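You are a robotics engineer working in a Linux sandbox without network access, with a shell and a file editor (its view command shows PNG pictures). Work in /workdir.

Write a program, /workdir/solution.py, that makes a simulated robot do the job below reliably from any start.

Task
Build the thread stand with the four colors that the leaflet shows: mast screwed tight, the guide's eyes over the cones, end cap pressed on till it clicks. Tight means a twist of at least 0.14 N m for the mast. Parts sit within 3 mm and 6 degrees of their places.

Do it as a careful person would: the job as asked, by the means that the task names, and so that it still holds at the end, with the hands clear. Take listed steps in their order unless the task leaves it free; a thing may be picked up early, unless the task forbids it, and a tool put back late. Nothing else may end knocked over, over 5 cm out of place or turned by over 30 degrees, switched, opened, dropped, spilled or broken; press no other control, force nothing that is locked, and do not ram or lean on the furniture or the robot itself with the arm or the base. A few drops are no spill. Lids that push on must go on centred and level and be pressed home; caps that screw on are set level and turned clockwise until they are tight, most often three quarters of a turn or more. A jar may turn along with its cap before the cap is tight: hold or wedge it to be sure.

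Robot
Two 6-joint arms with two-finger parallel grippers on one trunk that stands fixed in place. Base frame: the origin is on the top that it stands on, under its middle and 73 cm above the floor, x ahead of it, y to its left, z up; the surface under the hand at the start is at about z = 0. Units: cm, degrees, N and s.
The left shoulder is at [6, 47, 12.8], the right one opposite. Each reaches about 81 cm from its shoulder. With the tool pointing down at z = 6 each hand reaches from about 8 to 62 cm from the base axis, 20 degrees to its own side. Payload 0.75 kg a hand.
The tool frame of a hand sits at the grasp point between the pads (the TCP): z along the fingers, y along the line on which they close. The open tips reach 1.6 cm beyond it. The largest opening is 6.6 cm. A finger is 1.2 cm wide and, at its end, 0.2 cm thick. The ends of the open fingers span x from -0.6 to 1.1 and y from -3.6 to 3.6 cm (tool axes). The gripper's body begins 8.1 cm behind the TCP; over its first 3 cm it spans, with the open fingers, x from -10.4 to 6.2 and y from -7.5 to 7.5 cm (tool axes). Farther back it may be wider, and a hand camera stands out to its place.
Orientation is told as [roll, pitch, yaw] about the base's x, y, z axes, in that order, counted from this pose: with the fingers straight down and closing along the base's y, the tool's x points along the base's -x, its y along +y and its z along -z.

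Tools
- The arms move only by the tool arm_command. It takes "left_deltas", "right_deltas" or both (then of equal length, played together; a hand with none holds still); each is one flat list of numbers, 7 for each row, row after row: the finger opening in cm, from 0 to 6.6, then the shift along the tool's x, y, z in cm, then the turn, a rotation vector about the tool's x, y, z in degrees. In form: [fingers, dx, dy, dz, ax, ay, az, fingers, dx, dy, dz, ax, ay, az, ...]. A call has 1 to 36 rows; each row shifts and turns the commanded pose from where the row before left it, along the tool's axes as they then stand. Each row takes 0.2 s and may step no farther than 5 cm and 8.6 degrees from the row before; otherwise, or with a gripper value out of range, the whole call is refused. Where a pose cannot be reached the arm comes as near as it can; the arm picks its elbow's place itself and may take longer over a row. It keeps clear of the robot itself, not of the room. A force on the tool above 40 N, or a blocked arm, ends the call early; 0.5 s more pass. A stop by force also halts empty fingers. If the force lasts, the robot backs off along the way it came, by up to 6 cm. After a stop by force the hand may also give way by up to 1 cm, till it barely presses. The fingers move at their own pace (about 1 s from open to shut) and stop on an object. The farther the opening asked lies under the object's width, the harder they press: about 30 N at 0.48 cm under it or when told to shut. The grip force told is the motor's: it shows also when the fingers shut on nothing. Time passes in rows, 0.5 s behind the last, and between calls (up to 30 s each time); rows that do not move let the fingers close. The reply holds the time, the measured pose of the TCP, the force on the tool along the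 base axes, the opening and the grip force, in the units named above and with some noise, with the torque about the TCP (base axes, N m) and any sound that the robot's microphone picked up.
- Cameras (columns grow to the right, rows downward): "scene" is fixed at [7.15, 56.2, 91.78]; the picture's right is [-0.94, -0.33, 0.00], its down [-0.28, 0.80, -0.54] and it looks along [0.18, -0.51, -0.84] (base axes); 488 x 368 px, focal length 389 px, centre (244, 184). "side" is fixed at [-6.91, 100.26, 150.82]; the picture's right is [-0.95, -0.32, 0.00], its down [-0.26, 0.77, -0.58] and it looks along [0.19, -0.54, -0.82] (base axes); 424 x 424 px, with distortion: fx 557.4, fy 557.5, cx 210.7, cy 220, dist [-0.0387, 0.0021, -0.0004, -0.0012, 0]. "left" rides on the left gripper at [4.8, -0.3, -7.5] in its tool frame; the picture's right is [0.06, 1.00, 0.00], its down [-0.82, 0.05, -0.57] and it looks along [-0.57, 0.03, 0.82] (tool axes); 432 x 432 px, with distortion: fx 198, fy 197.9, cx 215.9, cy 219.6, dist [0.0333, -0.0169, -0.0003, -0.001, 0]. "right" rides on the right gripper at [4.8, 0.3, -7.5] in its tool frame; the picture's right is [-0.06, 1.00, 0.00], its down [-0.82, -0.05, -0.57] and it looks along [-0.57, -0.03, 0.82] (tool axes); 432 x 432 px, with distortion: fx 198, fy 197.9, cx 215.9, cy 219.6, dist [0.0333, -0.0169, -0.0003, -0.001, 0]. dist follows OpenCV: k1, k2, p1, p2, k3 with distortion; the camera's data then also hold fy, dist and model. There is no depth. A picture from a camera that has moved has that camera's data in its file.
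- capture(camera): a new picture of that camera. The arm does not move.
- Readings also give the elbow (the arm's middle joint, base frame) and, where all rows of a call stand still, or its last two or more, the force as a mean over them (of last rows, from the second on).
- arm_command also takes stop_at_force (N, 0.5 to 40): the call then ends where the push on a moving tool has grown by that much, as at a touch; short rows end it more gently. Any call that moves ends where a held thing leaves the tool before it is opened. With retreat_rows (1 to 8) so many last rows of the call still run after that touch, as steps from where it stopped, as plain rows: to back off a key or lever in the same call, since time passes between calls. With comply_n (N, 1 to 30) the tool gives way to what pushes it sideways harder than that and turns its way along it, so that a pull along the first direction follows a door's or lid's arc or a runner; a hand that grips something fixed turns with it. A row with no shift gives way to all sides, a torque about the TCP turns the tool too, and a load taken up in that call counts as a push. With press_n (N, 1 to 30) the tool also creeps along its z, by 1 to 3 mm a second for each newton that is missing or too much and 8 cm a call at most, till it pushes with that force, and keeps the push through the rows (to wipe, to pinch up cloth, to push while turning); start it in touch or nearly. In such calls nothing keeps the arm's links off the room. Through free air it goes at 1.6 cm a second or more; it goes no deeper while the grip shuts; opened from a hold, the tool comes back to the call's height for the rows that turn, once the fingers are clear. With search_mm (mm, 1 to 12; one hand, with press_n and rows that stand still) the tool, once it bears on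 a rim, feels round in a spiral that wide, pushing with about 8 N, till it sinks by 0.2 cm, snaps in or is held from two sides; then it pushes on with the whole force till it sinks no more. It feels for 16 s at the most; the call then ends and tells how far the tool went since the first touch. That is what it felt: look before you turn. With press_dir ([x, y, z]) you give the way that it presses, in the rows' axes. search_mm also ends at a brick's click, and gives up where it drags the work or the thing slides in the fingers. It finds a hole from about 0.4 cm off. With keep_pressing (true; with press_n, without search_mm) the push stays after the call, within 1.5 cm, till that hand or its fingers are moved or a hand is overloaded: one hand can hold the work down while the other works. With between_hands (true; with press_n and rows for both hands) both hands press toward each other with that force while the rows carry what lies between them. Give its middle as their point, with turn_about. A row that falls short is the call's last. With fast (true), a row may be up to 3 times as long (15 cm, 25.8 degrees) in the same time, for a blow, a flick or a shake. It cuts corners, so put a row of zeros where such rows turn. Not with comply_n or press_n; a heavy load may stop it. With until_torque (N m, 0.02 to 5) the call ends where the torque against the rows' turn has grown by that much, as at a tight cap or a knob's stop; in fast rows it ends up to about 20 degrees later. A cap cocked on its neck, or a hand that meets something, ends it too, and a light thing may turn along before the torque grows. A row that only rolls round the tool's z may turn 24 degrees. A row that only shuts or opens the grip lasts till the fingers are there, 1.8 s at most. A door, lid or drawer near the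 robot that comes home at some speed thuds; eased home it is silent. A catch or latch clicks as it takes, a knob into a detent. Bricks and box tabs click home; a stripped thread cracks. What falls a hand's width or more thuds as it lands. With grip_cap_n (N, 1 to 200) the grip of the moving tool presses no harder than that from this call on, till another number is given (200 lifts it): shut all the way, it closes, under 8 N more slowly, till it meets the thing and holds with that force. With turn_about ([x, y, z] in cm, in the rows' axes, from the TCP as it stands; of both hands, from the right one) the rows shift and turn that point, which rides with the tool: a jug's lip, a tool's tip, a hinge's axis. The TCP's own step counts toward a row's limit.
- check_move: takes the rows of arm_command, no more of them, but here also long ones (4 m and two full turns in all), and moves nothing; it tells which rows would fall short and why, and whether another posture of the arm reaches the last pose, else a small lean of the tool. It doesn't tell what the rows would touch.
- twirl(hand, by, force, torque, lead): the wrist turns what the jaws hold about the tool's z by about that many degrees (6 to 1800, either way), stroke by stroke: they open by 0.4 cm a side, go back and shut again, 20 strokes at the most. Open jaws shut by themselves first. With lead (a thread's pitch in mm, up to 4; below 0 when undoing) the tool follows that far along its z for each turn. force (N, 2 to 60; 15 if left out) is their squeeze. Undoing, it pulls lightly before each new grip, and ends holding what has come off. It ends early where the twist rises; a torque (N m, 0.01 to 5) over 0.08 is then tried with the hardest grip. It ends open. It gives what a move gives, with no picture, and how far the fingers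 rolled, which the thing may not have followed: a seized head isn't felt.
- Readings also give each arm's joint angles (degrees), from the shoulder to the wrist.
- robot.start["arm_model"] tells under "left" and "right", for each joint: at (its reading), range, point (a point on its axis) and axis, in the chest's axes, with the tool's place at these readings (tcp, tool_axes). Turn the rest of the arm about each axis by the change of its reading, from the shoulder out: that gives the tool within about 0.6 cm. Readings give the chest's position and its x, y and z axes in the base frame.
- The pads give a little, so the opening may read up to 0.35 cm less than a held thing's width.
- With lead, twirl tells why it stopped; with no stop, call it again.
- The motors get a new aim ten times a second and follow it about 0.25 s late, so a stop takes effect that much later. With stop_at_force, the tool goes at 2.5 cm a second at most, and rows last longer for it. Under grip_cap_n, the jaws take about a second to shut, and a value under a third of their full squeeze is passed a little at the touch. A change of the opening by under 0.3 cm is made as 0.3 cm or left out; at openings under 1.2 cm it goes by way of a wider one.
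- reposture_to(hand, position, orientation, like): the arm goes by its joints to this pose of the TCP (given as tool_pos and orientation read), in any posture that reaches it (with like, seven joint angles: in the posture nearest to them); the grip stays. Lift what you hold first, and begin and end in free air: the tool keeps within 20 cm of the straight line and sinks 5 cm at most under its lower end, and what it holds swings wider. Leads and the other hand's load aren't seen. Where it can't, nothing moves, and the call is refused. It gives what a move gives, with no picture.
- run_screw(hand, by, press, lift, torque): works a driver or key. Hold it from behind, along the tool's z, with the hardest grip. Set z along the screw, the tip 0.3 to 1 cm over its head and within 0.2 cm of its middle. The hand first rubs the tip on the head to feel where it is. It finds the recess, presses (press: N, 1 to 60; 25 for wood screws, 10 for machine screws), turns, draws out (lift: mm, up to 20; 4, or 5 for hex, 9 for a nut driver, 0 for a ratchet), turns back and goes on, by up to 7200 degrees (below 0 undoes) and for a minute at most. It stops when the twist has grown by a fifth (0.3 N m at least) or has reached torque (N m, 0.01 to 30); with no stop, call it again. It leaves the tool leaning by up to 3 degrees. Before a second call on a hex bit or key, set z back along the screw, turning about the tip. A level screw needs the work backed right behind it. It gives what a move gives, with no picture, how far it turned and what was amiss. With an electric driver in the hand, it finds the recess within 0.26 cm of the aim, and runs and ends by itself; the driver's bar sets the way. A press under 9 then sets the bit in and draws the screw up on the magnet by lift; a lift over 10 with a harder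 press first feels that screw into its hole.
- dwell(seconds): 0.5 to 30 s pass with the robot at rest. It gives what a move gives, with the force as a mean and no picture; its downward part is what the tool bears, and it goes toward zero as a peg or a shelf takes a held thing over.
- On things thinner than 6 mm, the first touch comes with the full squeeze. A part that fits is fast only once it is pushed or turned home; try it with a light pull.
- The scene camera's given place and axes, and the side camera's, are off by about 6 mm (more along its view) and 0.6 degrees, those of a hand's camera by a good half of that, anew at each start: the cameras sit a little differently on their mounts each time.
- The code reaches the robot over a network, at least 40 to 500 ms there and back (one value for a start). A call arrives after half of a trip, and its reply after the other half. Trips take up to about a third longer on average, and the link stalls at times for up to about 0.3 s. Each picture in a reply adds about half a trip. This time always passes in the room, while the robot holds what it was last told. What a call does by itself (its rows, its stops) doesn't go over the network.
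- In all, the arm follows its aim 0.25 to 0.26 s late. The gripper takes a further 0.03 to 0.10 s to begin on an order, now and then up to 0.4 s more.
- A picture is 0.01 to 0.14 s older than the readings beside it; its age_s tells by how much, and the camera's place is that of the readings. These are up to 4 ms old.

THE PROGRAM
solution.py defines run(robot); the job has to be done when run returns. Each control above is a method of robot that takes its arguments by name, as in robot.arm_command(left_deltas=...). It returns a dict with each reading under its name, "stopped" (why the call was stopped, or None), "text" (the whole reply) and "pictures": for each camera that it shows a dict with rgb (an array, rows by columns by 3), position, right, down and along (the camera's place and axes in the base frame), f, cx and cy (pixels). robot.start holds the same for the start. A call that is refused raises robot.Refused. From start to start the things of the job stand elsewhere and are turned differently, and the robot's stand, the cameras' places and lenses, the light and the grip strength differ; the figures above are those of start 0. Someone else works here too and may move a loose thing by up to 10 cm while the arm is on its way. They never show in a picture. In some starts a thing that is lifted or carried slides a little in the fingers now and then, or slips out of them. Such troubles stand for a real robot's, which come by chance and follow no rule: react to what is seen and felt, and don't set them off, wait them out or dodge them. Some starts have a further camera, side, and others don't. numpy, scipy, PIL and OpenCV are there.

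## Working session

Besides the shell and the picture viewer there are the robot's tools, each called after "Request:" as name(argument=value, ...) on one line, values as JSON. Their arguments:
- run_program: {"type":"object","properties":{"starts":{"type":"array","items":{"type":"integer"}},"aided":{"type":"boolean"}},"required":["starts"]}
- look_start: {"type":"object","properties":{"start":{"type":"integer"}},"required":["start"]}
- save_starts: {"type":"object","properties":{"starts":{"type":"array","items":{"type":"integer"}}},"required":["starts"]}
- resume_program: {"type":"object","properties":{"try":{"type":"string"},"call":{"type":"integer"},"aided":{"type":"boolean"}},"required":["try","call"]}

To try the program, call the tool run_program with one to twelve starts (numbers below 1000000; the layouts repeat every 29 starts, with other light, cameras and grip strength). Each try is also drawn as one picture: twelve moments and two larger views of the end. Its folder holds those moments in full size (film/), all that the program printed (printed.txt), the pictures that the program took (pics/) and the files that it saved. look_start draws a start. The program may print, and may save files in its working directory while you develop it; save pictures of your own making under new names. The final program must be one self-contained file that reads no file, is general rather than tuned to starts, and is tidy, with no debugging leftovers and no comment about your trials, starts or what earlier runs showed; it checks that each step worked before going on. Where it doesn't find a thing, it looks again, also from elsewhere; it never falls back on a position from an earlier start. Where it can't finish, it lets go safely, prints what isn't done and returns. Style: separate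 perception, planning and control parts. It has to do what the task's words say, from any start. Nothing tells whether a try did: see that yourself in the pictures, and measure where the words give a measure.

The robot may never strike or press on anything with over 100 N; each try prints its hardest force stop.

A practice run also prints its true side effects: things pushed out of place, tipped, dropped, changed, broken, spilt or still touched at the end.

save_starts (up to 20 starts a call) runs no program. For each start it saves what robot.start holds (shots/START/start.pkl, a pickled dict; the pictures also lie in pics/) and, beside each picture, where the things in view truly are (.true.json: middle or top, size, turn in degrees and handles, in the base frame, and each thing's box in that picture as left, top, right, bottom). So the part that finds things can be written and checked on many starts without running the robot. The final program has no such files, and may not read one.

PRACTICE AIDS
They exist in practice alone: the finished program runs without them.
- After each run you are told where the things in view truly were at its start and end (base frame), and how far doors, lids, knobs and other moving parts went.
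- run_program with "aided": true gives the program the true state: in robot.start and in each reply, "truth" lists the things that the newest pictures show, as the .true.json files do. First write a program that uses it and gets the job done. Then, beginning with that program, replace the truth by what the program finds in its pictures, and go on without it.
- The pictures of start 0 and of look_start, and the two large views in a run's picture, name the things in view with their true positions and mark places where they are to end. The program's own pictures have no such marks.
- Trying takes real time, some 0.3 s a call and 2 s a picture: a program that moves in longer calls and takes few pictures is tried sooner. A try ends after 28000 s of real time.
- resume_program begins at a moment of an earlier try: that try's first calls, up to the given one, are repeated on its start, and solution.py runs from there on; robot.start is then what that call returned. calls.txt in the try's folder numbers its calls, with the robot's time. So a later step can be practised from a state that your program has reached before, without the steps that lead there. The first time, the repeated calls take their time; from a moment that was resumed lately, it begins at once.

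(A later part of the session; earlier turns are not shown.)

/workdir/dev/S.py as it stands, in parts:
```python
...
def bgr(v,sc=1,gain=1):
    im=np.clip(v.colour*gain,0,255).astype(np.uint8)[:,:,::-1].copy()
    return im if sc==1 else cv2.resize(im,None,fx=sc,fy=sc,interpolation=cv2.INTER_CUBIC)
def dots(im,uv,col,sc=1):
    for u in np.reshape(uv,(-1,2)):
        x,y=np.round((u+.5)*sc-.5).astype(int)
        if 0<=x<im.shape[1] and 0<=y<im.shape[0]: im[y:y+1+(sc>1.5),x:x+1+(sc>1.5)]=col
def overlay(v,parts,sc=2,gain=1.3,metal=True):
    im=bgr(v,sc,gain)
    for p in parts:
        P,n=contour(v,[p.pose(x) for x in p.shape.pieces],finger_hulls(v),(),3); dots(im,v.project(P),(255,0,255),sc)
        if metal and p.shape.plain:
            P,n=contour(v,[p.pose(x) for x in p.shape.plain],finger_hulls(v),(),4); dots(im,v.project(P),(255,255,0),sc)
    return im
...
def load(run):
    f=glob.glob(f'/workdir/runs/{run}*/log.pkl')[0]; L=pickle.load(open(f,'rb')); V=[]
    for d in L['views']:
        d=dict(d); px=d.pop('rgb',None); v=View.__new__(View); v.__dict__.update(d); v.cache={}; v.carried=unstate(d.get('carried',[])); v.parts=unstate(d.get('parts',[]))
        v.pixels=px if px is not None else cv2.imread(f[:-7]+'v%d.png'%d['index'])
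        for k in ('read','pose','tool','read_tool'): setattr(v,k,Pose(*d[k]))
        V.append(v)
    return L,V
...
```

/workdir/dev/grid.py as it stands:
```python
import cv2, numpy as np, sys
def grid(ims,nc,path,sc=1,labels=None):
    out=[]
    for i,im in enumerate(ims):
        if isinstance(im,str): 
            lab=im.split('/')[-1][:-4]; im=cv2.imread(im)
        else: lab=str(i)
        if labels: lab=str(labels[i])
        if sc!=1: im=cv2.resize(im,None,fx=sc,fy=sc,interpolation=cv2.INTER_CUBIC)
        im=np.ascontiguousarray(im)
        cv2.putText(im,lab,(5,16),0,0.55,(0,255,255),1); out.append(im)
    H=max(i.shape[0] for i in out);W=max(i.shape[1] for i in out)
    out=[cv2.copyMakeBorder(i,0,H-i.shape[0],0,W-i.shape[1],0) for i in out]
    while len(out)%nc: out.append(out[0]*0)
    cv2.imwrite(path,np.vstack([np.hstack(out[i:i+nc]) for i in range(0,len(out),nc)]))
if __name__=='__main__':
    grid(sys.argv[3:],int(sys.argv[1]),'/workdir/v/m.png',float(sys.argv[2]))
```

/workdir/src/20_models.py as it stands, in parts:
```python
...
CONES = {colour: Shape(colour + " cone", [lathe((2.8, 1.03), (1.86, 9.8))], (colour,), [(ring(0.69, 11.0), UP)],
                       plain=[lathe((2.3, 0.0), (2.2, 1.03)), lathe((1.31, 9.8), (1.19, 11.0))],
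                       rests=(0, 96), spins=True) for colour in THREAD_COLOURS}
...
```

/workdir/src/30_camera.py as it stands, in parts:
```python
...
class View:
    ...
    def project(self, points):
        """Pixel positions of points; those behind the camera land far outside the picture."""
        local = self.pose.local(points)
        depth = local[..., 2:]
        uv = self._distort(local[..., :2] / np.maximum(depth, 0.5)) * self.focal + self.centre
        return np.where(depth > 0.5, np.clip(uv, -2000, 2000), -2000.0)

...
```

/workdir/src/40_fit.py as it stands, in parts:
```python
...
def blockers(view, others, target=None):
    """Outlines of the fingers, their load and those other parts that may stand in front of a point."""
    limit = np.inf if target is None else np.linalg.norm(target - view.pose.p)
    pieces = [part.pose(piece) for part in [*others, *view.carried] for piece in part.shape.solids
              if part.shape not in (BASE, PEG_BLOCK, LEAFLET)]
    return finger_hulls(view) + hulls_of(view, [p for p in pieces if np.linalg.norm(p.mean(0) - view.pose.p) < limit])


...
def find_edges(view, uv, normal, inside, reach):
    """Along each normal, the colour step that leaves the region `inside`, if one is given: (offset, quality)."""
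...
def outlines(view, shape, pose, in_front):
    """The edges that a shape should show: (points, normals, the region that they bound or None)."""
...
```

```bash
cd /workdir && cat dev/cachecal.py; cat dev/t32.py; cat dev/truthparts.py; ls cache* dev/cache* 2>/dev/null | head -50; cat dev/dry.py; cat dev/fake.py
```

```text
from S import *
ALL=(58,60,61,64,65,66,71,74,77,81,85,86)
import os
def cached(s,run='021'):
    L,V=load(f'{run}_start{s}'); f=f'/workdir/v/cal_{run}_{s}.pkl'; ch={h:Chain(L['start'],h) for h in('left','right')}; C=Calibration(ch)
    if not os.path.exists(f):
        C.solve(V); pickle.dump((C.x,C.mean,C.info,[(v.pose.p,v.pose.R,v.tool.p,v.tool.R) for v in V]),open(f,'wb'))
    C.x,C.mean,C.info,P=pickle.load(open(f,'rb'))
    for v,p in zip(V,P): v.pose,v.tool=Pose(*p[:2]),Pose(*p[2:])
    return L,V,C
from t31 import *
ims=[]
for a in sys.argv[1:]:
    s,name,k=a.split(':'); s=int(s); L,V,C=cached(s); sh=lambda n:CONES.get(n.split()[0]) or {'leaflet':LEAFLET,'cone stand base':BASE,'peg block':PEG_BLOCK,'mast':MAST,'cone holder':HOLDER,'thread guide':GUIDE,'end cap':CAP}[n]
    P=[Part(n,sh(n),Pose(p,R)) for n,p,R in pickle.load(open(f'/workdir/v/parts_{s}.pkl','rb'))]
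    p=[p for p in P if name in p.name][0]; o=[q for q in P if q is not p]; vs=nearest_views(V,p.middle,7); print(a,p.pose.p,p.pose.yaw)
    ims+=[marked(v,p,o,{'cap':20,'hol':30,'guide':75}.get(name,52),450,1.2) for v in vs[:int(k)]]
grid(ims,4,'/workdir/v/m.png')
def truth_parts(things):
    out=[]; seen=set()
    for t in things:
        k=(t['name'],tuple(t['centre']))
        if k in seen: continue
        seen.add(k); n=t['name']; x,y,_=t['centre']; z=t['foot_top_z'][0]
        if n=='cone stand base': out.append(Part('base',BASE,flat_pose(x,y,.9,t['yaw'])))
        elif n=='cone holder': out.append(Part('holder',HOLDER,flat_pose(x,y,z)))
        elif n.endswith('thread cone'): out.append(Part(n.split()[0],CONES[n.split()[0]],flat_pose(x,y,z)))
        elif n=='mast': out.append(Part('mast',MAST,flat_pose(x,y,z)))
        elif n=='peg block': out.append(Part('block',PEG_BLOCK,flat_pose(x,y,z,t['yaw'])))
        elif n=='end cap': out.append(Part('cap',CAP,flat_pose(x,y,z)))
        elif n=='thread guide': out.append(Part('guide',GUIDE,flat_pose(x,y,z,t['yaw'])@Pose((0,2.85,0))))
    return out
dev/cachecal.py
"""Kinematic dry run of the planning on all layouts."""
from t17 import *
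import traceback
KN={'cone stand base':BASE,'cone holder':HOLDER,'mast':MAST,'peg block':PEG_BLOCK,'end cap':CAP,'thread guide':GUIDE,'leaflet':LEAFLET,**{c+' thread cone':CONES[c] for c in THREAD_COLOURS}}
def parts_of(s):
    T=truth(s); out=[]; tb=[t for t in T if t['name']=='green work board'][0]
    for t in T:
        sh=KN.get(t['name'])
        if sh is None: continue
        x,y,z=t['centre']; z0=t['foot_top_z'][0]; tilt=t.get('tilt',0)
        if sh is LEAFLET: p=flat_pose(x,y,0,t['yaw']+90)@Pose((-9.9,0,0))
        elif sh is BASE:
            p=flat_pose(x,y,.9,t['yaw']); p=p.turned([0,-tilt,0],np.array([21,y,.9])); p=p.shifted(np.r_[(np.array([x,y,z])-p(sh.middle))[:2],0])
        elif sh is GUIDE: p=flat_pose(x,y,z0,t['yaw'])@Pose((0,2.85,0))
        elif sh is PEG_BLOCK: p=flat_pose(x,y,z0,t['yaw'])
        elif tilt>45:
            p=Pose(R=rot(UP*(AZ+(94 if sh is CAP else -81)))@rot([0,tilt,0])); g=.9*(abs(y-tb['centre'][1])<45 and abs(x-34.5)<13.5); p=p.shifted(np.array([x,y,0])-p(sh.middle)*[1,1,0]); p=p.raised(g-p(sh.corners)[:,2].min())
        elif tilt>0:
            p=Pose(R=rot([-tilt*np.sign(y),0,0])); p=p.shifted(np.array([x,y,z])-p(sh.middle))
        else: p=flat_pose(x,y,z0)
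        out.append(Part(sh,p))
    return tb['centre'],out
class Robot: pass
class DryHands(Hands):
    def send(self,rows,**o): return False
    def follow(self,paths,speed=3.5,free=True,**o):
        for a,p in paths.items():
            self.rows+=len(a.paced(p,speed))+3; a.read_q=p[-1]-self.calibration.offsets(a.hand,p[-1]); a.opening=a.grip or a.opening
            if a.load and a.load.shape in(MAST,GUIDE):
                t=max((a.place(q)[0]@a.load.pose).tilt for q in p)
                if t>15: log.append('tilt%d'%t)
        if 'until_torque' in o: self.turn+=1; return self.turn>2
    def nudge(self,a,pose,*k): self.follow({a:np.array([a.q,a.solve(pose)])})
    def set_grip(self,a,o,**k): a.grip=o; a.opening=o or self.w
class V: pass
class Dry(Assembler):
    def look(self,a): v=V(); v.tool=a.pose; return v
    def pick(self,part,arm,hold,tool,lift):
        self.hands.w=hold.width; log.append('%s%d'%(arm.hand[0].upper(),hold.lean)+('h' if part.shape is GUIDE and hold.width>2 else 'b' if part.shape is GUIDE and hold.width<1 else '')); super().pick(part,arm,hold,tool,lift)
    def insert(self,arm,step,tool):
        q=arm.solve(tool.raised(step.handling.entry+HOVER)); c=Planner(self.room,self.arms,step).fitting(arm,held(arm.load,arm.width))[0]
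        if c>6: log.append('(c%d e%d)'%(c,q[2]))
        super().insert(arm,step,tool)
    def put_down(self,arm,tool): log.append('>(%d,%d)'%tuple(tool.p[:2])); super().put_down(arm,tool)
    def press(self,*a): return True
    def tighten(self,arm,path): log.append('screw %s%d/%d'%(arm.hand[0].upper(),angle_between(arm.pose.axis,-self.room.one(BASE).pose.axis),10*len(path))); return True
    def inspect(self,part):
        arm=min(self.arms,key=lambda arm:flat_distance(arm.chain.shoulder,part.middle)); self.park(self.hands.other(arm)); arm.grip=6.6
        P=side_views(self.space(arm),part.middle); log.append('i%d'%len(P))
        for p in P: self.travel(arm,p)
    def screw(self): self.hands.w=2.5; super().screw()
Room.refit=lambda *a:True
_route=Space.route
def route(self,a,b,c):
    r=_route(self,a,b,c)
    if r is None: log.append('!%.0f'%c)
    return r
Space.route=route
AZ=0
if __name__=='__main__':
  for s in [int(a) for a in sys.argv[1:]] or [s for s in range(29) if s!=22]:
    r=Robot(); r.start=pickle.load(open(f'/workdir/shots/{s}/start.pkl','rb')); log=[]; t0=time.time()
    d=Dry(r); H=d.hands; H.__class__=DryHands; H.rows=0; H.turn=0; b,d.room.parts=parts_of(s); H.calibration.x[-3:]=b[0],b[1],0
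    for a in d.arms: a.read_q=a.solve(mirrored(a,OUTER_SURVEY[-1],d.board_shift()))
    try:
        for st in assembly_steps(['blue','white','black','beige']):
            log.append('|'+{HOLDER:'',MAST:'M ',GUIDE:'G ',CAP:'C '}.get(st.shape,'c')); d.do(st)
        d.clear_hands()
    except Trouble as e: log.append('TROUBLE '+str(e))
    print(s,'%.0fs/%.0fs'%(time.time()-t0,H.rows*.2),''.join(l if l[0] in '|>' or l[0] in 'LR' else ' '+l for l in log),flush=True)
import sys,pickle,runpy,os,numpy as np
from scipy.spatial.transform import Rotation
os.chdir('/tmp'); G=runpy.run_path('/workdir/solution.py'); Pose,rot,Chain,TD=G['Pose'],G['rot'],G['Chain'],G['TOOL_DOWN']
class R:
    class Refused(Exception): pass
    def __init__(s):
        s.start=pickle.load(open('/workdir/runs/023_start12/log.pkl','rb'))['start']; s.st=dict(s.start); s.ch={h:Chain(s.start,h) for h in('left','right')}; s.n=0; s.t=0
        s.cmd={h:c.forward(np.array(s.st[h+'_joint angles'])[Chain.JOINTS]+G['Arm'].SAG)[0] for h,c in s.ch.items()}
    def arm_command(s,**k):
        s.n+=1
        for h,c in s.ch.items():
            for r in np.reshape(k.get(h+'_deltas',[]),(-1,7)):
                assert np.linalg.norm(r[1:4])<=5 and np.linalg.norm(r[4:])<=8.6; s.cmd[h]=s.cmd[h]@Pose(r[1:4],rot(r[4:]))
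            q=c.inverse(s.cmd[h])-G['Arm'].SAG; p=c.forward(q)[0]
            s.st[h+'_tool_pos']=p.p; s.st[h+'_orientation']=Rotation.from_matrix(p.R@TD).as_euler('xyz',degrees=True); s.st[h+'_joint angles']=np.insert(q,2,0)
        s.t+=.6+.2*max(len(k.get(h+'_deltas',[])) for h in s.ch)/7
        return dict(s.st,stopped=None)
r=R(); G['run'](r); print(r.n,r.t)
```

```bash
cd /workdir && sed -n '/STEP 10/,$p' runs/023_start9/note.txt | cut -c1-175 | tail -42; grep -n "black cone" runs/023_start*/note.txt | cut -c1-170 | head -20
```

```text
 refit end cap v71 1 p[40.89 42.6   0.89] t0.0/-176 y0.0 moved [ 0.   -0.01 -0.01] 0.91/40 
  #364 623.9s  l n5 [39.66, 43.38, 3.36] [0.4, -7.5, -12.2] F[1.4, -0.3, 2.9] T[0.02, 0.16, 0.01] g4.19/0 
  #365 625.0s  l n2 [39.72, 43.35, 2.76] [0.7, -7.5, -12.7] F[0.3, 0.4, 3.2] T[-0.04, 0.19, 0.04] g4.19/0 
 settled 1 [-0.07  0.04 -0.04]
  #366 626.5s  l n2 [39.64, 43.35, 2.62] [0.7, -7.6, -12.7] F[0.7, 0.4, 4.8] T[-0.02, 0.18, -0.01] g2.08/33 
  #367 628.4s  l n6 [39.62, 43.35, 6.58] [0.7, -7.7, -12.6] F[0.7, -0.4, -5.2] T[-0.04, -0.17, 0.03] g2.08/33 
 load v72 slid [-0.06  0.11  0.18] turned [-0.13  0.5   0.07] 1.00/33 
INSERT left q [58. 23. 50. -7. 99. 41.]
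  #369 633.0s  l n17 [33.65, 7.76, 31.12] [2.3, -8.1, -21.4] F[-5.9, 9.0, -8.3] T[-0.18, -0.01, -0.05] g2.08/33 
 travelled left [0.15 0.04 0.05]
 load v73 slid [-0.01 -0.01  0.02] turned [-0.06  0.15 -0.05] 0.94/32 
 refit base v73 1 p[30.33  6.62  0.92] t0.0/-105 y-90.5 moved [ 0.02  0.03 -0.  ] 0.93/64 
 refit thread guide v73 1 p[33.51  6.64 24.31] t7.4/0 y-90.1 moved [-0.24  0.08  0.33] 0.71/207 0.77/212 
  #371 634.9s  l n3 [33.19, 7.71, 29.3] [2.2, -7.7, -21.5] F[7.7, -12.3, 7.2] T[0.16, 0.05, 0.0] g2.08/33 
  #372 635.9s  l n1 [33.2, 7.95, 29.08] [2.6, -8.5, -21.1] F[8.6, -12.2, 7.4] T[0.09, 0.11, 0.01] g2.08/32 
  #373 636.8s  l n1 [33.02, 7.94, 29.15] [2.4, -8.4, -21.2] F[-0.5, 0.7, -3.9] T[-0.12, -0.17, -0.02] g2.08/32 
  #374 637.7s  l n1 [33.04, 7.83, 29.17] [2.2, -8.5, -21.2] F[3.7, -6.6, 2.3] T[0.15, 0.02, 0.05] g2.08/33 
  #375 638.6s  l n1 [33.17, 7.83, 29.17] [2.0, -8.7, -21.1] F[6.4, -11.6, 6.7] T[0.16, 0.07, 0.03] g2.08/33 
  #376 639.5s  l n1 [33.02, 8.02, 29.07] [2.1, -8.0, -21.0] F[0.2, 1.1, -4.6] T[-0.07, -0.12, 0.01] g2.08/33 
 settled 5 [-0.12  0.14 -0.04]
  #377 641.2s  l n5 [33.38, 7.79, 27.8] [2.2, -8.7, -21.1] F[7.1, -12.0, 5.2] T[0.11, 0.13, 0.03] g2.08/32 
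  #378 642.5s  l n3 [33.36, 7.73, 27.4] [2.2, -8.8, -21.2] F[6.6, -8.6, 3.9] T[0.12, 0.01, 0.07] g2.08/33 
THREAD True foot [ 0.25 -0.18 -0.13] entry 1.15
  #379 643.8s  l n3 [33.36, 7.75, 27.12] [2.2, -8.5, -21.0] F[-0.2, 3.4, -1.2] T[-0.15, -0.07, -0.05] g2.08/33 
  #380 645.1s  l n3 [33.41, 7.69, 26.95] [2.4, -8.1, -21.3] F[-4.8, 10.2, -5.5] T[-0.07, -0.19, 0.03] g2.08/33 
  #381 646.4s  l n3 [33.39, 7.74, 26.88] [2.5, -7.9, -21.3] F[5.9, -7.0, 14.0] T[0.1, 0.01, 0.04] g2.08/32 
  #382 647.7s  l n3 [33.4, 7.75, 26.88] [2.1, -7.7, -21.1] F[3.7, -2.5, 15.2] T[0.07, -0.18, 0.02] g2.08/33 
  #383 649.0s  l n3 [33.39, 7.81, 26.86] [1.7, -7.5, -21.0] F[2.6, 1.9, 13.7] T[-0.18, -0.34, -0.01] g2.08/33 
  #384 650.3s  l n3 [33.39, 7.83, 26.86] [1.5, -7.2, -20.8] F[1.8, 2.4, 13.8] T[-0.16, -0.35, 0.01] g2.08/33 
  #385 651.6s  l n3 [33.42, 7.81, 26.76] [1.5, -7.1, -20.8] F[2.1, 0.8, 16.9] T[-0.07, -0.27, 0.0] g2.11/32 
TEXT heard: snap
PRESS True [ 2.1  0.8 16.9]
  #386 652.7s  l n2 [33.44, 7.78, 26.77] [1.5, -7.2, -20.8] F[-0.4, -0.3, -4.9] T[0.11, 0.04, -0.01] g2.11/33 
  #387 654.0s  l n2 [33.47, 7.79, 26.79] [1.6, -7.3, -20.8] F[-0.1, 0.5, -0.5] T[0.0, 0.06, 0.03] g3.59/0 
  #388 656.1s  l n6 [32.58, 8.16, 33.06] [-0.7, -11.1, -20.5] F[-6.1, 9.1, -8.7] T[-0.12, -0.03, -0.05] g3.59/0 
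 refit end cap v74 1 p[33.94  6.52 25.02] t1.8/169 y-8.2 moved [ 0.26 -0.12 -0.68] 0.67/24 1.00/34 
 refit base v74 1 p[30.31  6.6   0.92] t0.0/-105 y-90.5 moved [-0.02 -0.02 -0.  ] 0.97/31 
SEATED end cap p[ 0.04 -0.12 -0.06] t1.8/-102 y82.3
  #390 657.4s {'grip_cap_n': 200} l n1 [32.59, 8.14, 33.06] [-0.7, -11.1, -20.5] F[-5.0, 8.6, -7.6] T[-0.16, -0.05, -0.02] g3.59/0 r n1 [23.57, -35.41, 33.73] [6.6, 0.9, 18.1]
  #391 660.3s  l n11 [24.26, 36.85, 33.08] [-0.7, 1.5, -25.8] F[3.3, -2.4, 2.5] T[-0.01, -0.17, 0.07] g3.59/0 
 travelled left [-0.04  0.05  0.12]
CALLS 391 MB 267 cpu 33.09
runs/023_start0/note.txt:19:   black cone p[ 25.38 -37.48   0.88] t0.0/-140 y0.0 
runs/023_start0/note.txt:190: refit black cone v41 6 p[ 25.39 -37.49   0.86] t0.0/-145 y0.0 moved [ 0.01 -0.01 -0.01] 0.94/366 
runs/023_start0/note.txt:201:   black cone p[ 25.39 -37.49   0.86] t0.0/-145 y0.0 
runs/023_start0/note.txt:256: refit black cone v51 5 p[ 25.39 -37.49   0.85] t0.0/-145 y-0.0 moved [-0.   -0.   -0.01] 0.96/315 
runs/023_start0/note.txt:267:   black cone p[ 25.39 -37.49   0.85] t0.0/-145 y-0.0 
runs/023_start0/note.txt:324: refit black cone v72 6 p[ 25.39 -37.49   0.84] t0.0/-147 y-0.0 moved [ 0.  0. -0.] 0.95/371 
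runs/023_start0/note.txt:336:   black cone p[ 25.39 -37.49   0.84] t0.0/-147 y-0.0 
runs/023_start0/note.txt:369: refit black cone v88 5 p[ 25.39 -37.49   0.84] t0.1/-145 y-0.0 moved [ 0. -0. -0.] 0.96/315 
runs/023_start0/note.txt:382:   black cone p[ 25.39 -37.49   0.84] t0.1/-145 y-0.0 
runs/023_start12/note.txt:19:   black cone p[ 38.77 -38.48   0.9 ] t0.0/173 y0.0 
runs/023_start12/note.txt:228:STEP 6 black cone MB 265
runs/023_start12/note.txt:229:PICK black cone right lean 0 p[ 38.77 -38.48   0.9 ] t0.0/173 y0.0 q [ 14.   2. 115.   0.  63.   7.]
runs/023_start12/note.txt:232: refit black cone v44 1 p[ 38.82 -38.45   0.89] t0.0/-173 y0.0 moved [ 0.05  0.03 -0.01] 0.96/106 
runs/023_start12/note.txt:253: refit black cone v47 1 p[27.35 -1.73  2.96] t0.0/-18 y59.6 moved [0. 0. 0.] 0.53/58 0.50/55 FAILED
runs/023_start12/note.txt:254:TROUBLE the black cone is not where it was put ['do', 'fit', 'outer', 'insert', 'release']
runs/023_start12/note.txt:279: refit black cone v55 5 p[27.28 -1.7   2.89] t0.5/-79 y59.6 moved [-0.07  0.02 -0.08] 0.77/201 0.78/203 
runs/023_start12/note.txt:295:   black cone p[27.28 -1.7   2.89] t0.5/-79 y59.6
runs/023_start12/note.txt:296:SEATED black cone p[-0.08 -0.09 -0.06] t0.5/11 y149.4
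runs/023_start12/note.txt:624:   black cone p[27.34 -1.69  2.89] t0.5/-78 y59.8 
runs/023_start12/note.txt:662:   black cone p[27.35 -1.69  2.88] t0.5/-78 y59.8 
```

```bash
cd /workdir && grep -n "refit mast\|refit base" runs/023_start9/note.txt | cut -c1-150 | tail -32; cat dev/t31.py
```

```text
78: refit base v24 1 p[30.23  6.52  0.91] t0.0/-98 y-90.8 moved [-0.   -0.05  0.  ] 0.96/110 
94: refit base v25 1 p[30.24  6.59  0.9 ] t0.0/-99 y-90.6 moved [ 0.    0.06 -0.01] 1.00/123 
111: refit base v28 1 p[30.25  6.59  0.9 ] t0.0/-98 y-90.7 moved [0.02 0.01 0.  ] 0.91/86 
127: refit base v29 1 p[30.24  6.63  0.9 ] t0.0/-101 y-90.5 moved [-0.01  0.03  0.01] 1.00/92 
144: refit base v32 1 p[30.23  6.62  0.9 ] t0.0/-102 y-90.5 moved [-0.01 -0.    0.  ] 1.00/25 
160: refit base v33 1 p[30.26  6.63  0.9 ] t0.0/-101 y-90.6 moved [ 0.03  0.   -0.  ] 0.94/29 
207: refit base v40 1 p[30.27  6.6   0.9 ] t0.0/-101 y-90.7 moved [ 0.   -0.03  0.  ] 0.97/70 
219: refit base v41 1 p[30.28  6.58  0.91] t0.0/-101 y-90.7 moved [ 0.02 -0.01  0.  ] 0.99/134 
238: refit base v44 1 p[30.26  6.64  0.91] t0.0/-102 y-90.5 moved [-0.02  0.05  0.  ] 1.00/44 
250: refit base v45 1 p[30.25  6.56  0.91] t0.0/-102 y-90.8 moved [-0.01 -0.08  0.  ] 0.98/57 
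271: refit base v48 1 p[30.28  6.6   0.91] t0.0/-102 y-90.5 moved [0.02 0.04 0.  ] 0.99/119 
280: refit base v49 1 p[30.27  6.56  0.91] t0.0/-103 y-90.5 moved [-0.01 -0.03  0.  ] 0.99/116 
292: refit base v50 1 p[30.28  6.6   0.91] t0.0/-103 y-90.5 moved [0.01 0.03 0.  ] 0.99/99 
304: refit base v51 1 p[30.27  6.57  0.91] t0.0/-104 y-90.7 moved [-0.01 -0.03  0.  ] 1.00/107 
316: refit base v52 1 p[30.29  6.55  0.92] t0.0/-106 y-90.7 moved [ 0.02 -0.02  0.  ] 1.00/124 
334: refit base v55 1 p[30.27  6.65  0.92] t0.0/-107 y-90.5 moved [-0.02  0.1   0.  ] 0.93/62 
346: refit base v56 1 p[30.28  6.58  0.92] t0.0/-108 y-90.5 moved [ 0.   -0.07  0.  ] 0.96/115 
354: refit mast v57 1 p[27.87 46.46  2.56] t0.1/-19 y89.3 moved [-0.05  0.1   0.1 ] 0.91/69 
366: refit base v59 1 p[30.32  6.56  0.92] t0.0/-107 y-90.6 moved [ 0.04 -0.02 -0.  ] 1.00/94 
380: refit mast v60 1 p[33.93  6.61  4.31] t0.2/-148 y44.5 moved [-0.14  0.09  0.05] 0.96/70 
381: refit base v60 1 p[30.32  6.59  0.92] t0.0/-107 y-90.6 moved [0.   0.03 0.  ] 1.00/113 
386: refit base v61 1 p[30.31  6.59  0.92] t0.0/-107 y-90.5 moved [-0.01 -0.    0.  ] 1.00/90 
387: refit mast v61 1 p[33.92  6.62  4.34] t0.2/-150 y44.6 moved [-0.    0.01  0.04] 0.96/75 
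460: refit base v62 1 p[30.34  6.68  0.92] t0.0/-106 y-90.5 moved [ 0.02  0.09 -0.  ] 1.00/99 
461: refit mast v62 1 p[33.99  6.5   3.83] t0.3/-165 y-90.5 moved [-0.09 -0.15  0.11] 0.74/49 0.73/48 
477: refit base v65 1 p[30.34  6.68  0.92] t0.0/-106 y-90.5 moved [0. 0. 0.] 0.00/0 0.00/0 FAILED
478: refit mast v65 1 p[33.99  6.5   3.83] t0.3/-165 y-90.5 moved [0. 0. 0.] 1.00/18 1.00/18 FAILED
481: refit base v66 1 p[30.34  6.68  0.92] t0.0/-106 y-90.5 moved [0. 0. 0.] 1.00/7 1.00/7 FAILED
482: refit mast v66 1 p[33.98  6.55  3.8 ] t0.4/179 y-90.5 moved [-0.01  0.05 -0.03] 0.98/40 
498: refit base v67 1 p[30.31  6.6   0.92] t0.0/-106 y-90.7 moved [-0.02 -0.09  0.  ] 0.95/41 
522: refit base v73 1 p[30.33  6.62  0.92] t0.0/-105 y-90.5 moved [ 0.02  0.03 -0.  ] 0.93/64 
547: refit base v74 1 p[30.31  6.6   0.92] t0.0/-105 y-90.5 moved [-0.02 -0.02 -0.  ] 0.97/31 
from t17 import *
from cachecal import *
def tparts(s,C):
    T=truth(s); tb=[t for t in T if t['name']=='green work board'][0]; TB=flat_pose(*tb['centre'][:2],.9,tb['yaw']+90); X=C.board@TB.inverse(); out=[]
    for t in T:
        n=t['name']; sh=CONES.get(n.split()[0]) if 'thread cone' in n else {'end cap':CAP,'cone holder':HOLDER}.get(n)
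        if sh and t['tilt']==0: out.append(Part(n,sh,X@flat_pose(*t['centre'][:2],t['foot_top_z'][0])))
    return out
def marked(v,p,others,half,n=300,gain=1.6):
    c=v.project(p.middle); sc=n/2/half
    M=np.array([[sc,0,n/2-c[0]*sc],[0,sc,n/2-c[1]*sc]]); im=cv2.warpAffine(bgr(v,1,gain),M,(n,n),flags=cv2.INTER_CUBIC)
    for P,nr,ins in outlines(v,p.shape,p.pose,blockers(v,others,p.middle)):
        uv=v.project(P); off,q=find_edges(v,uv,nr,ins,2); ok=(abs(off)<1)&(q>.3)
        for m,col in ((ok,(0,255,0)),(~ok&(q>.3),(0,0,255)),(q<=.3,(255,0,255))): dots(im,((uv[m]-c)*sc+n/2+.5)/2-.5,col,2)
    return im
if __name__=='__main__':
  s=int(sys.argv[1]); L,V,C=cached(s); P=tparts(s,C); ims=[]
  for name in sys.argv[2:]:
    p=[p for p in P if name in p.name][0]; o=[q for q in P if q is not p]; vs=nearest_views(V,p.middle,7); f=fit_pose(vs,p.shape,p.pose,(.05,.05,.05,1,1,.03),o); p.pose=f.pose; print(name,f.share)
    ims+=[marked(v,p,o,{'cap':16,'hol':30}.get(name,52)) for v in vs[:6]]
  grid(ims,6,'/workdir/v/m.png')
```

```bash
cd /workdir && cat > dev/t54.py <<'E'
from S import *
log=sum([pickle.load(open(f,'rb')) for f in glob.glob('/workdir/runs/02[78]*/exp.pkl')],[])
for name in 'ABC':
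    R=[];k=0
    for nm,sp,T,rad in log:
        if nm!=name: continue
        z=np.array([t[0][2] for t in T]); dz=np.array([t[1] for t in T])[:-1]; lag=np.diff(z)+dz
        if name=='C' and k<14: print(sp,z,dz); k+=1
        out=[]
        for drift in(0,.03,.06):
            c=0;m=0
            for l in lag: c=max(0,c+l-drift); m=max(m,c)
            out.append(m)
        R.append(out+[np.max(np.cumsum(lag))])
    R=np.array(R); print(name,len(R),np.percentile(R,[50,80,90,95,100],axis=0).T)
E
cd dev && python3 t54.py
```

```text
A 32 [[0.2  0.34 0.4  0.52 0.62]
 [0.16 0.29 0.36 0.42 0.58]
 [0.13 0.25 0.33 0.34 0.55]
 [0.06 0.14 0.3  0.35 0.41]]
B 32 [[0.18 0.27 0.31 0.37 0.46]
 [0.12 0.24 0.28 0.32 0.43]
 [0.07 0.21 0.24 0.28 0.4 ]
 [0.07 0.13 0.18 0.2  0.28]]
(17, -1, 22) [ 0.59  0.26  0.16  0.01 -0.01 -0.14 -0.42 -0.58] [0.25 0.   0.   0.   0.25 0.25 0.25]
(17, -1, 22) [ 0.5   0.15 -0.07 -0.21 -0.51 -0.86] [0.25 0.   0.25 0.25 0.25]
(17, -7, 12) [ 0.31  0.27  0.26  0.02 -0.12 -0.3  -0.89] [0.   0.25 0.25 0.   0.25 0.25]
(17, -7, 12) [ 0.69  0.5   0.46 -0.03 -0.08 -0.22 -0.35 -0.68] [0.25 0.25 0.25 0.   0.25 0.25 0.25]
(17, 11, 12) [ 0.39  0.35  0.04 -0.07 -0.4  -0.55] [0.   0.25 0.25 0.25 0.25]
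(17, 11, 12) [ 0.46  0.13  0.1  -0.   -0.07 -0.31 -0.52 -0.92] [0.25 0.   0.25 0.   0.25 0.25 0.25]
(17, 3, 25) [ 0.62  0.45  0.06 -0.35 -0.48 -0.76] [0.25 0.25 0.25 0.25 0.25]
(17, 3, 25) [ 0.51  0.32  0.03 -0.27 -0.55 -0.61] [0.25 0.25 0.25 0.25 0.25]
(17, -1, 22) [ 0.69  0.29 -0.17 -0.3  -0.38 -0.66] [0.25 0.25 0.25 0.25 0.25]
(17, -1, 22) [ 0.86  0.37  0.38  0.36  0.27 -0.18 -0.19 -0.52 -0.64] [0.25 0.   0.25 0.   0.25 0.25 0.25 0.25]
(17, -7, 12) [ 0.46  0.2   0.08 -0.01 -0.71] [0.25 0.25 0.25 0.25]
(17, -7, 12) [ 0.9   0.64  0.17 -0.11 -0.32 -0.42 -0.75] [0.25 0.25 0.25 0.25 0.25 0.25]
(17, 11, 12) [ 0.46  0.25 -0.04 -0.15 -0.41 -0.61] [0.25 0.25 0.   0.25 0.25]
(17, 11, 12) [ 0.38  0.08 -0.18 -0.34 -0.65] [0.25 0.25 0.25 0.25]
C 32 [[ 0.18  0.28  0.29  0.31  0.34]
 [ 0.11  0.21  0.23  0.24  0.28]
 [ 0.08  0.17  0.18  0.19  0.22]
 [-0.    0.06  0.14  0.24  0.29]]
```

```bash
cd /workdir && grep -h " load " runs/023_start*/note.txt | awk '{print $2,$(NF-1),$NF}' | tr '\n' ';'; cat > dev/t51.py <<'E'
from S import *
L,V=load('023_start0')
print([v.index for v in V if v.carried])
ims=[overlay(v,v.carried,1.2,1.1) for v in V if v.carried][-4:]
cv2.imwrite('/workdir/v/m.png',np.hstack(ims))
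E
cd dev && python3 t51.py
```

```text
v19 ] 0.93/122;v20 0.05] 0.91/119;v23 -0.04] 0.90/111;v24 -0.28] 0.92/115;v25 -0.36] 0.92/115;v26 0.21] 0.94/117;v29 0.54] 0.92/116;v30 0.19] 0.80/101;v33 0.38] 0.92/123;v34 0.22] 0.85/115;v43 -0.42] 0.86/123;v44 0.12/16 WIDE;v53 0.18/26 WIDE;v19 -0.32] 0.86/103;v20 -0.23] 0.93/111;v23 0.25] 0.87/104;v24 0.01] 0.91/110;v27 0.06] 0.92/110;v28 -0.19] 0.92/110;v29 -0.13] 0.92/110;v32 0.01] 0.99/131;v33 0.74/98 WIDE;v36 -0.08] 0.98/117;v37 0.05] 0.95/113;v38 0.49] 0.84/100;v41 ] 0.94/131;v42 -0.12] 0.90/125;v45 -0.82] 0.80/102;v46 -1.07] 0.82/105;v65 -0.54] 0.89/112;v66 -0.61] 0.87/109;v69 0.05] 1.00/71;v70 -0.03] 0.94/68;v71 -0.03] 0.97/70;v72 -0.04] 0.96/72;v73 -0.02] 0.94/72;v74 -0.03] 0.95/72;v75 -0.03] 0.91/67;v80 0.54/94 WIDE;v81 0.54/95 WIDE;v84 0.49/73 WIDE;v85 0.40/60 WIDE;v19 -0.05] 0.92/109;v20 0.17] 0.92/109;v23 -0.56] 0.91/110;v24 -0.33] 0.91/110;v27 0.09] 0.91/106;v28 -0.02] 0.90/105;v31 0.39] 0.93/115;v32 0.34] 0.92/115;v35 -1.19] 0.87/122;v36 ] 0.86/119;v39 -0.25] 0.84/113;v40 0.19] 0.83/114;v43 0.74/120 WIDE;v44 -0.25] 0.86/140;v47 0.42/47 WIDE;v48 0.30/38 WIDE;v49 0.38/35 WIDE;v50 0.45/51 WIDE;v51 0.74/118 WIDE;v54 -0.75] 0.90/122;v55 -0.99] 0.88/119;v58 -0.03] 0.94/63;v59 0.01] 0.94/63;v64 0.71/152 WIDE;v65 0.57/121 WIDE;v66 0.55/119 WIDE;v72 0.07] 1.00/33;v73 -0.05] 0.94/32;[19, 20, 23, 24, 25, 26, 29, 30, 33, 34, 43, 44, 53]
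```

View /workdir/v/m.png

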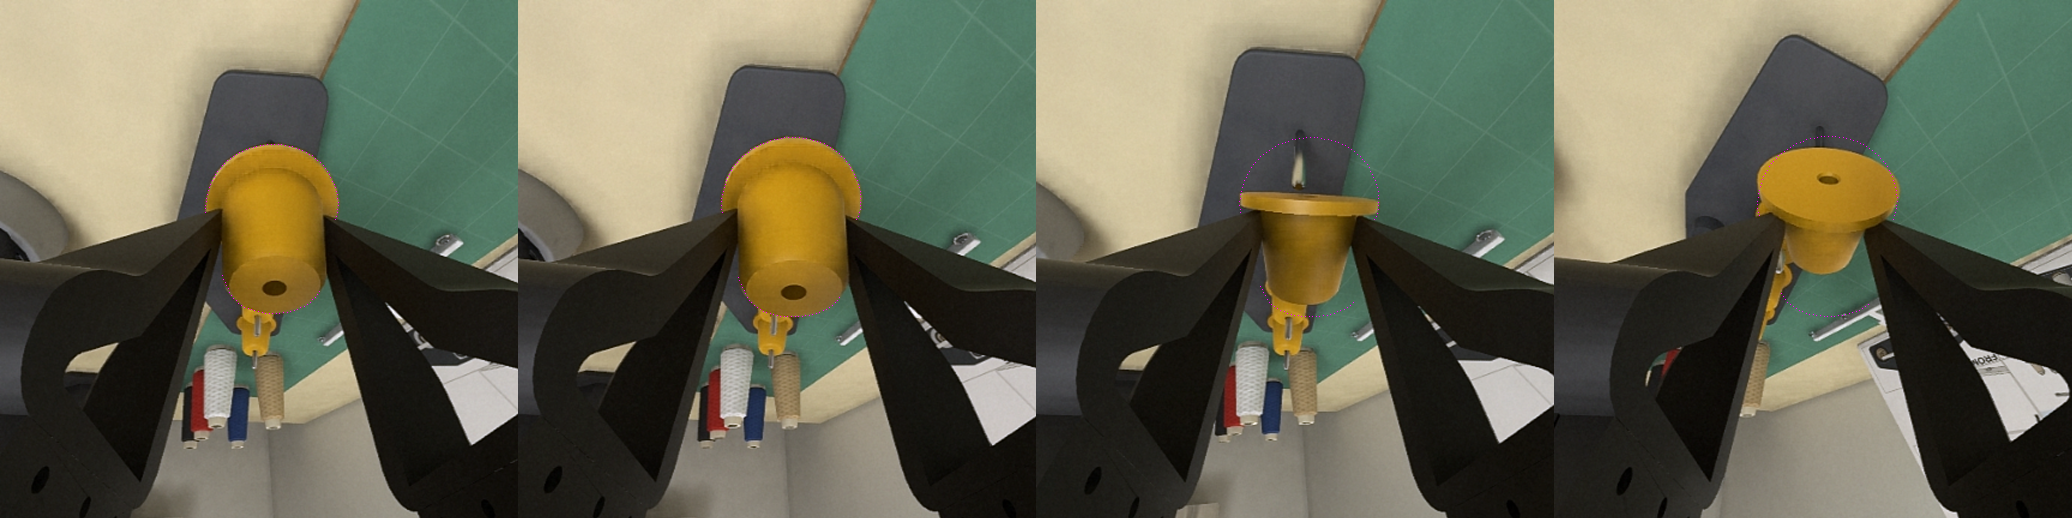

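```bash
cd /workdir && cat > dev/t51.py <<'E'
from S import *
L,V=load('023_start9'); L2,V2=load('023_start12')
def marked(v,p,others,gain=1.8,sc=1.2):
    im=bgr(v,sc,gain)
    for P,nr,ins in outlines(v,p.shape,p.pose,blockers(v,others,p.middle)):
        uv=v.project(P); off,q=find_edges(v,uv,nr,ins,2); ok=(abs(off)<1)&(q>.3)
        for m,col in ((ok,(0,255,0)),(~ok&(q>.3),(0,0,255)),(q<=.3,(255,0,255))): dots(im,(uv[m]+.5)*sc/2-.5,col,2)
    return im
ims=[]
for v in (V[47],V[48],V[50]):
    p=v.carried[0]; v.carried=[]; ims.append(marked(v,p,[]))
v=V2[47]; p=[p for p in v.parts if p.shape is CONES['black']][0]; ims.append(marked(v,p,[q for q in v.parts if q is not p]))
cv2.imwrite('/workdir/v/m.png',np.hstack(ims))
E
cd dev && python3 t51.py
```

```text
(no output)
```

View /workdir/v/m.png

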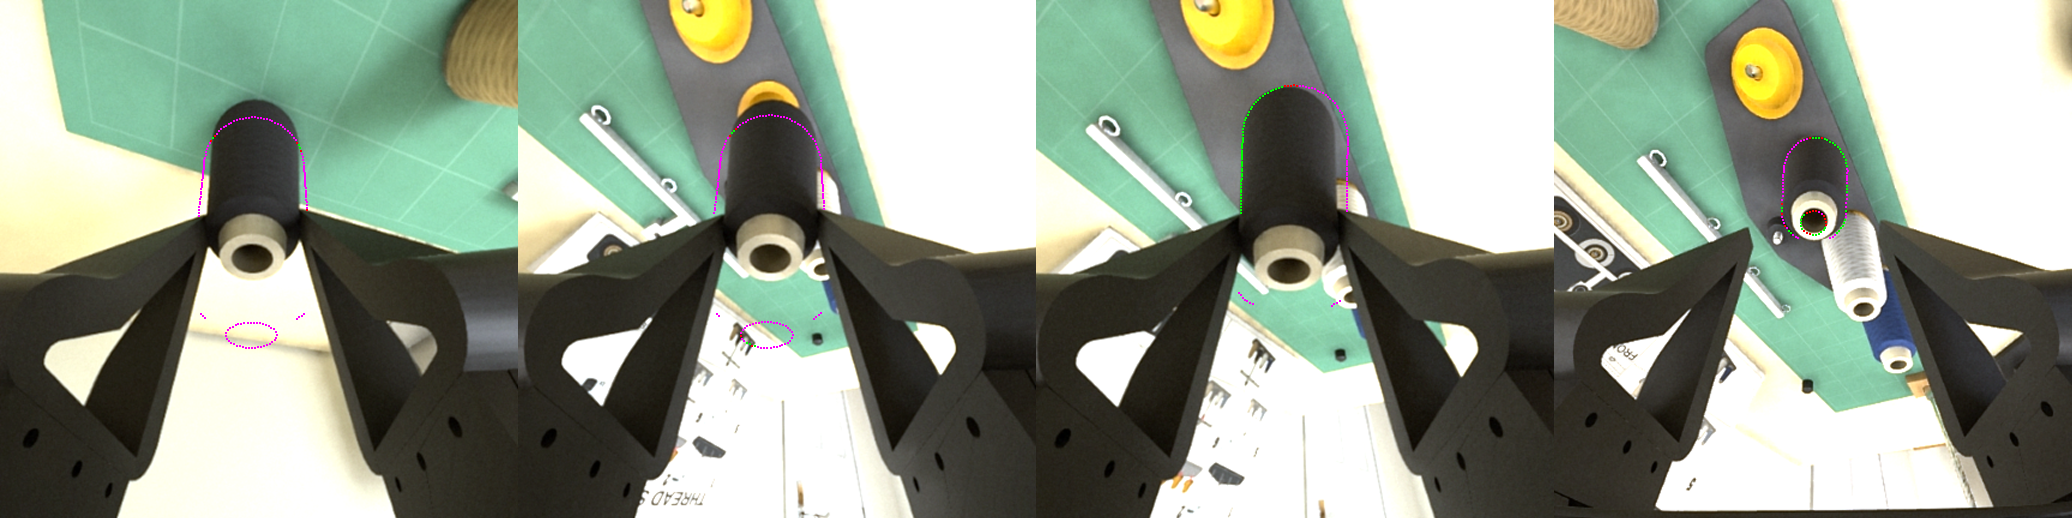

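```bash
cd /workdir && sed -n '/STEP 6/,/STEP 7/p' runs/023_start9/note.txt | cut -c1-150 | head -60
```

```text
STEP 6 black cone MB 267
PICK black cone right lean 10 p[ 44.44 -26.2    0.9 ] t0.0/-129 y-0.0 q [ 29.  13. 101.  -2.  56.   8.]
  #178 272.4s  r n15 [43.26, -26.13, 15.63] [7.1, -9.3, 14.3] F[0.1, 0.6, 3.9] T[-0.01, 0.18, 0.01] g6.19/0 
 travelled right [ 0.3  -0.03  0.56]
 refit black cone v46 1 p[ 44.44 -26.13   0.88] t0.0/-129 y-0.0 moved [ 0.01  0.07 -0.02] 0.93/115 
  #180 274.5s  r n5 [43.74, -25.76, 9.66] [6.4, -8.4, 13.7] F[0.9, 0.7, 2.8] T[-0.1, 0.23, 0.01] g6.19/0 
  #181 275.6s  r n2 [44.07, -26.03, 8.89] [6.5, -8.0, 13.1] F[-1.8, -0.8, 2.2] T[-0.15, 0.11, 0.04] g6.19/0 
  #182 276.4s  r n1 [44.27, -25.72, 8.93] [6.5, -9.0, 13.4] F[1.6, 0.8, 2.5] T[-0.1, 0.13, -0.03] g6.19/0 
  #183 277.3s  r n1 [43.9, -25.82, 8.79] [6.3, -8.0, 13.3] F[-0.8, -0.9, 0.5] T[0.13, -0.11, -0.06] g6.19/0 
  #184 278.2s  r n1 [44.14, -25.87, 8.8] [6.3, -8.6, 13.3] F[0.7, 0.4, 1.9] T[-0.04, 0.18, 0.01] g6.19/0 
  #185 279.1s  r n1 [44.12, -25.89, 8.79] [6.3, -8.5, 12.9] F[-0.6, -1.1, 0.4] T[0.08, -0.23, 0.03] g6.19/0 
 settled 5 [ 0.02 -0.07 -0.37]
  #186 280.6s  r n2 [44.08, -25.9, 8.76] [6.4, -8.3, 12.8] F[2.0, 0.6, 5.3] T[-0.29, 0.09, 0.01] g4.34/33 
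  #187 283.0s  r n6 [44.1, -25.71, 12.88] [7.0, -8.3, 13.9] F[1.6, 0.1, -4.1] T[0.07, -0.17, 0.01] g3.69/33 
 load v47 slid [-0.  0.  0.] turned [0. 0. 0.] 0.42/47 WIDE
INSERT right q [67. 32. 67. -1. 71.  4.]
  #189 287.9s  r n15 [26.76, 2.74, 19.74] [6.8, -9.1, 58.0] F[-4.5, -10.7, -4.3] T[-0.11, 0.11, 0.04] g3.69/33 
 travelled right [-0.16  0.11 -0.01]
 load v48 slid [-0.  0.  0.] turned [0. 0. 0.] 0.30/38 WIDE
 refit base v48 1 p[30.28  6.6   0.91] t0.0/-102 y-90.5 moved [0.02 0.04 0.  ] 0.99/119 
  #191 289.7s  r n3 [26.96, 2.66, 17.22] [6.9, -8.3, 57.9] F[1.9, 5.5, -1.9] T[0.12, -0.06, -0.03] g3.69/33 
 settled 0 [-0.03 -0.09  0.04]
  #192 291.4s  r n5 [27.04, 2.69, 15.85] [7.4, -8.7, 56.8] F[7.1, 13.0, 2.2] T[-0.2, -0.01, 0.01] g3.69/33 
  #193 292.8s  r n3 [27.03, 2.66, 15.56] [6.9, -8.8, 57.1] F[4.8, 9.6, 0.8] T[-0.07, 0.09, -0.01] g3.69/33 
  #194 294.9s  r n7 [27.31, 3.17, 13.97] [7.8, -12.5, 55.7] F[0.0, 0.0, 27.2] T[-0.35, -0.09, 0.03] g3.69/33 
THREAD False foot [0.39 0.98 2.98] entry 5.75
  #195 297.1s  r n7 [27.08, 2.64, 18.83] [7.1, -9.5, 57.6] F[-4.9, -10.7, -4.2] T[0.15, -0.01, 0.01] g3.69/33 
 load v49 slid [-0.  0.  0.] turned [0. 0. 0.] 0.38/35 WIDE
 refit base v49 1 p[30.27  6.56  0.91] t0.0/-103 y-90.5 moved [-0.01 -0.03  0.  ] 0.99/116 
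  #197 298.6s  r n2 [27.13, 2.58, 17.9] [7.4, -8.7, 57.6] F[1.3, 2.7, 2.9] T[-0.19, 0.05, 0.01] g3.69/33 
  #198 299.8s  r n2 [27.16, 2.76, 17.82] [7.2, -9.6, 57.6] F[3.3, 6.6, 14.0] T[-0.23, 0.03, 0.03] g3.69/33 
  #199 300.9s  r n2 [27.07, 2.69, 17.8] [7.0, -9.7, 57.6] F[1.6, 7.6, 15.2] T[-0.19, 0.02, -0.03] g3.69/33 
  #200 302.0s  r n2 [27.08, 2.54, 17.76] [7.2, -9.4, 57.5] F[-3.2, -5.9, 13.5] T[0.12, -0.31, 0.01] g3.69/33 
  #201 303.1s  r n2 [27.13, 2.66, 17.76] [7.3, -9.6, 57.4] F[-3.9, -6.4, 19.0] T[-0.31, -0.09, -0.01] g3.69/33 
  #202 304.2s  r n2 [27.14, 2.67, 17.75] [7.2, -9.6, 57.4] F[-1.7, -1.4, 26.2] T[-0.3, 0.04, 0.0] g3.69/33 
 settled 5 [0.02 0.13 0.57]
  #203 306.1s  r n6 [27.4, 3.02, 17.28] [7.5, -11.1, 56.5] F[0.9, 4.0, 37.3] T[-0.32, -0.12, -0.04] g3.82/33 
THREAD False foot [0.33 0.68 6.27] entry 5.75
  #204 307.6s  r n4 [27.26, 2.79, 17.24] [6.9, -7.9, 57.4] F[-2.7, -6.8, 12.0] T[0.07, -0.25, -0.06] g3.82/34 
 load v50 slid [-0.09  0.17  0.8 ] turned [-1.65 13.01  0.73] 0.45/51 WIDE
 refit base v50 1 p[30.28  6.6   0.91] t0.0/-103 y-90.5 moved [0.01 0.03 0.  ] 0.99/99 
  #206 310.5s  r n8 [26.65, 2.04, 17.0] [6.1, -19.3, 55.1] F[3.3, 7.1, 7.4] T[-0.13, 0.23, 0.04] g3.82/33 
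  #207 311.6s  r n2 [26.85, 1.96, 16.97] [6.2, -20.8, 54.8] F[3.9, 10.0, 1.9] T[-0.12, 0.17, 0.02] g3.82/33 
  #208 312.7s  r n2 [27.25, 1.98, 17.47] [6.0, -21.3, 54.9] F[-0.3, -0.9, -4.5] T[0.18, -0.04, -0.02] g3.82/33 
  #209 313.6s  r n1 [26.76, 2.34, 17.65] [6.2, -21.7, 54.8] F[1.5, 3.1, -3.2] T[-0.04, 0.1, 0.0] g3.82/33 
  #210 314.4s  r n1 [27.1, 2.03, 17.64] [6.3, -21.4, 55.3] F[2.7, 4.1, -2.9] T[0.17, -0.1, -0.02] g3.82/33 
 settled 4 [ 0.16 -0.1   0.  ]
  #211 316.3s  r n5 [27.0, 2.21, 16.96] [6.0, -22.5, 54.6] F[3.4, 4.3, 10.1] T[-0.16, 0.15, 0.04] g3.80/33 
  #212 318.1s  r n5 [27.03, 2.25, 16.96] [6.2, -23.0, 54.3] F[1.0, 2.2, 11.4] T[-0.19, 0.05, 0.01] g3.80/33 
THREAD False foot [0.17 0.37 5.53] entry 5.75
  #213 319.6s  r n4 [26.83, 1.96, 18.6] [6.0, -21.5, 54.8] F[-2.9, -6.6, -4.0] T[0.17, -0.11, 0.0] g3.80/33 
 load v51 slid [ 0.77 -0.08  1.55] turned [ 2.99  3.28 -0.92] 0.74/118 WIDE
 refit base v51 1 p[30.27  6.57  0.91] t0.0/-104 y-90.7 moved [-0.01 -0.03  0.  ] 1.00/107 
  #215 321.6s  r n4 [27.13, 2.39, 19.94] [9.6, -24.3, 53.3] F[4.4, 11.3, 1.1] T[-0.16, 0.03, 0.0] g3.80/33 
  #216 322.6s  r n2 [27.21, 2.39, 19.5] [10.1, -24.6, 53.1] F[4.6, 10.4, 0.6] T[-0.17, 0.02, -0.01] g3.80/33 
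 settled 1 [0.   0.1  0.04]
  #217 324.3s  r n5 [27.27, 2.24, 18.31] [10.1, -24.6, 52.4] F[2.1, 2.2, 1.1] T[-0.17, 0.05, 0.02] g3.80/33 
  #218 325.6s  r n3 [27.27, 2.23, 17.95] [10.1, -24.6, 52.3] F[0.9, 1.4, 2.5] T[-0.16, 0.04, 0.04] g3.80/33 
  #219 327.7s  r n7 [27.5, 2.2, 13.49] [9.8, -25.0, 51.3] F[0.5, 0.6, 1.9] T[-0.13, 0.13, -0.01] g3.80/33 
THREAD True foot [0.09 0.03 0.21] entry 5.75
```

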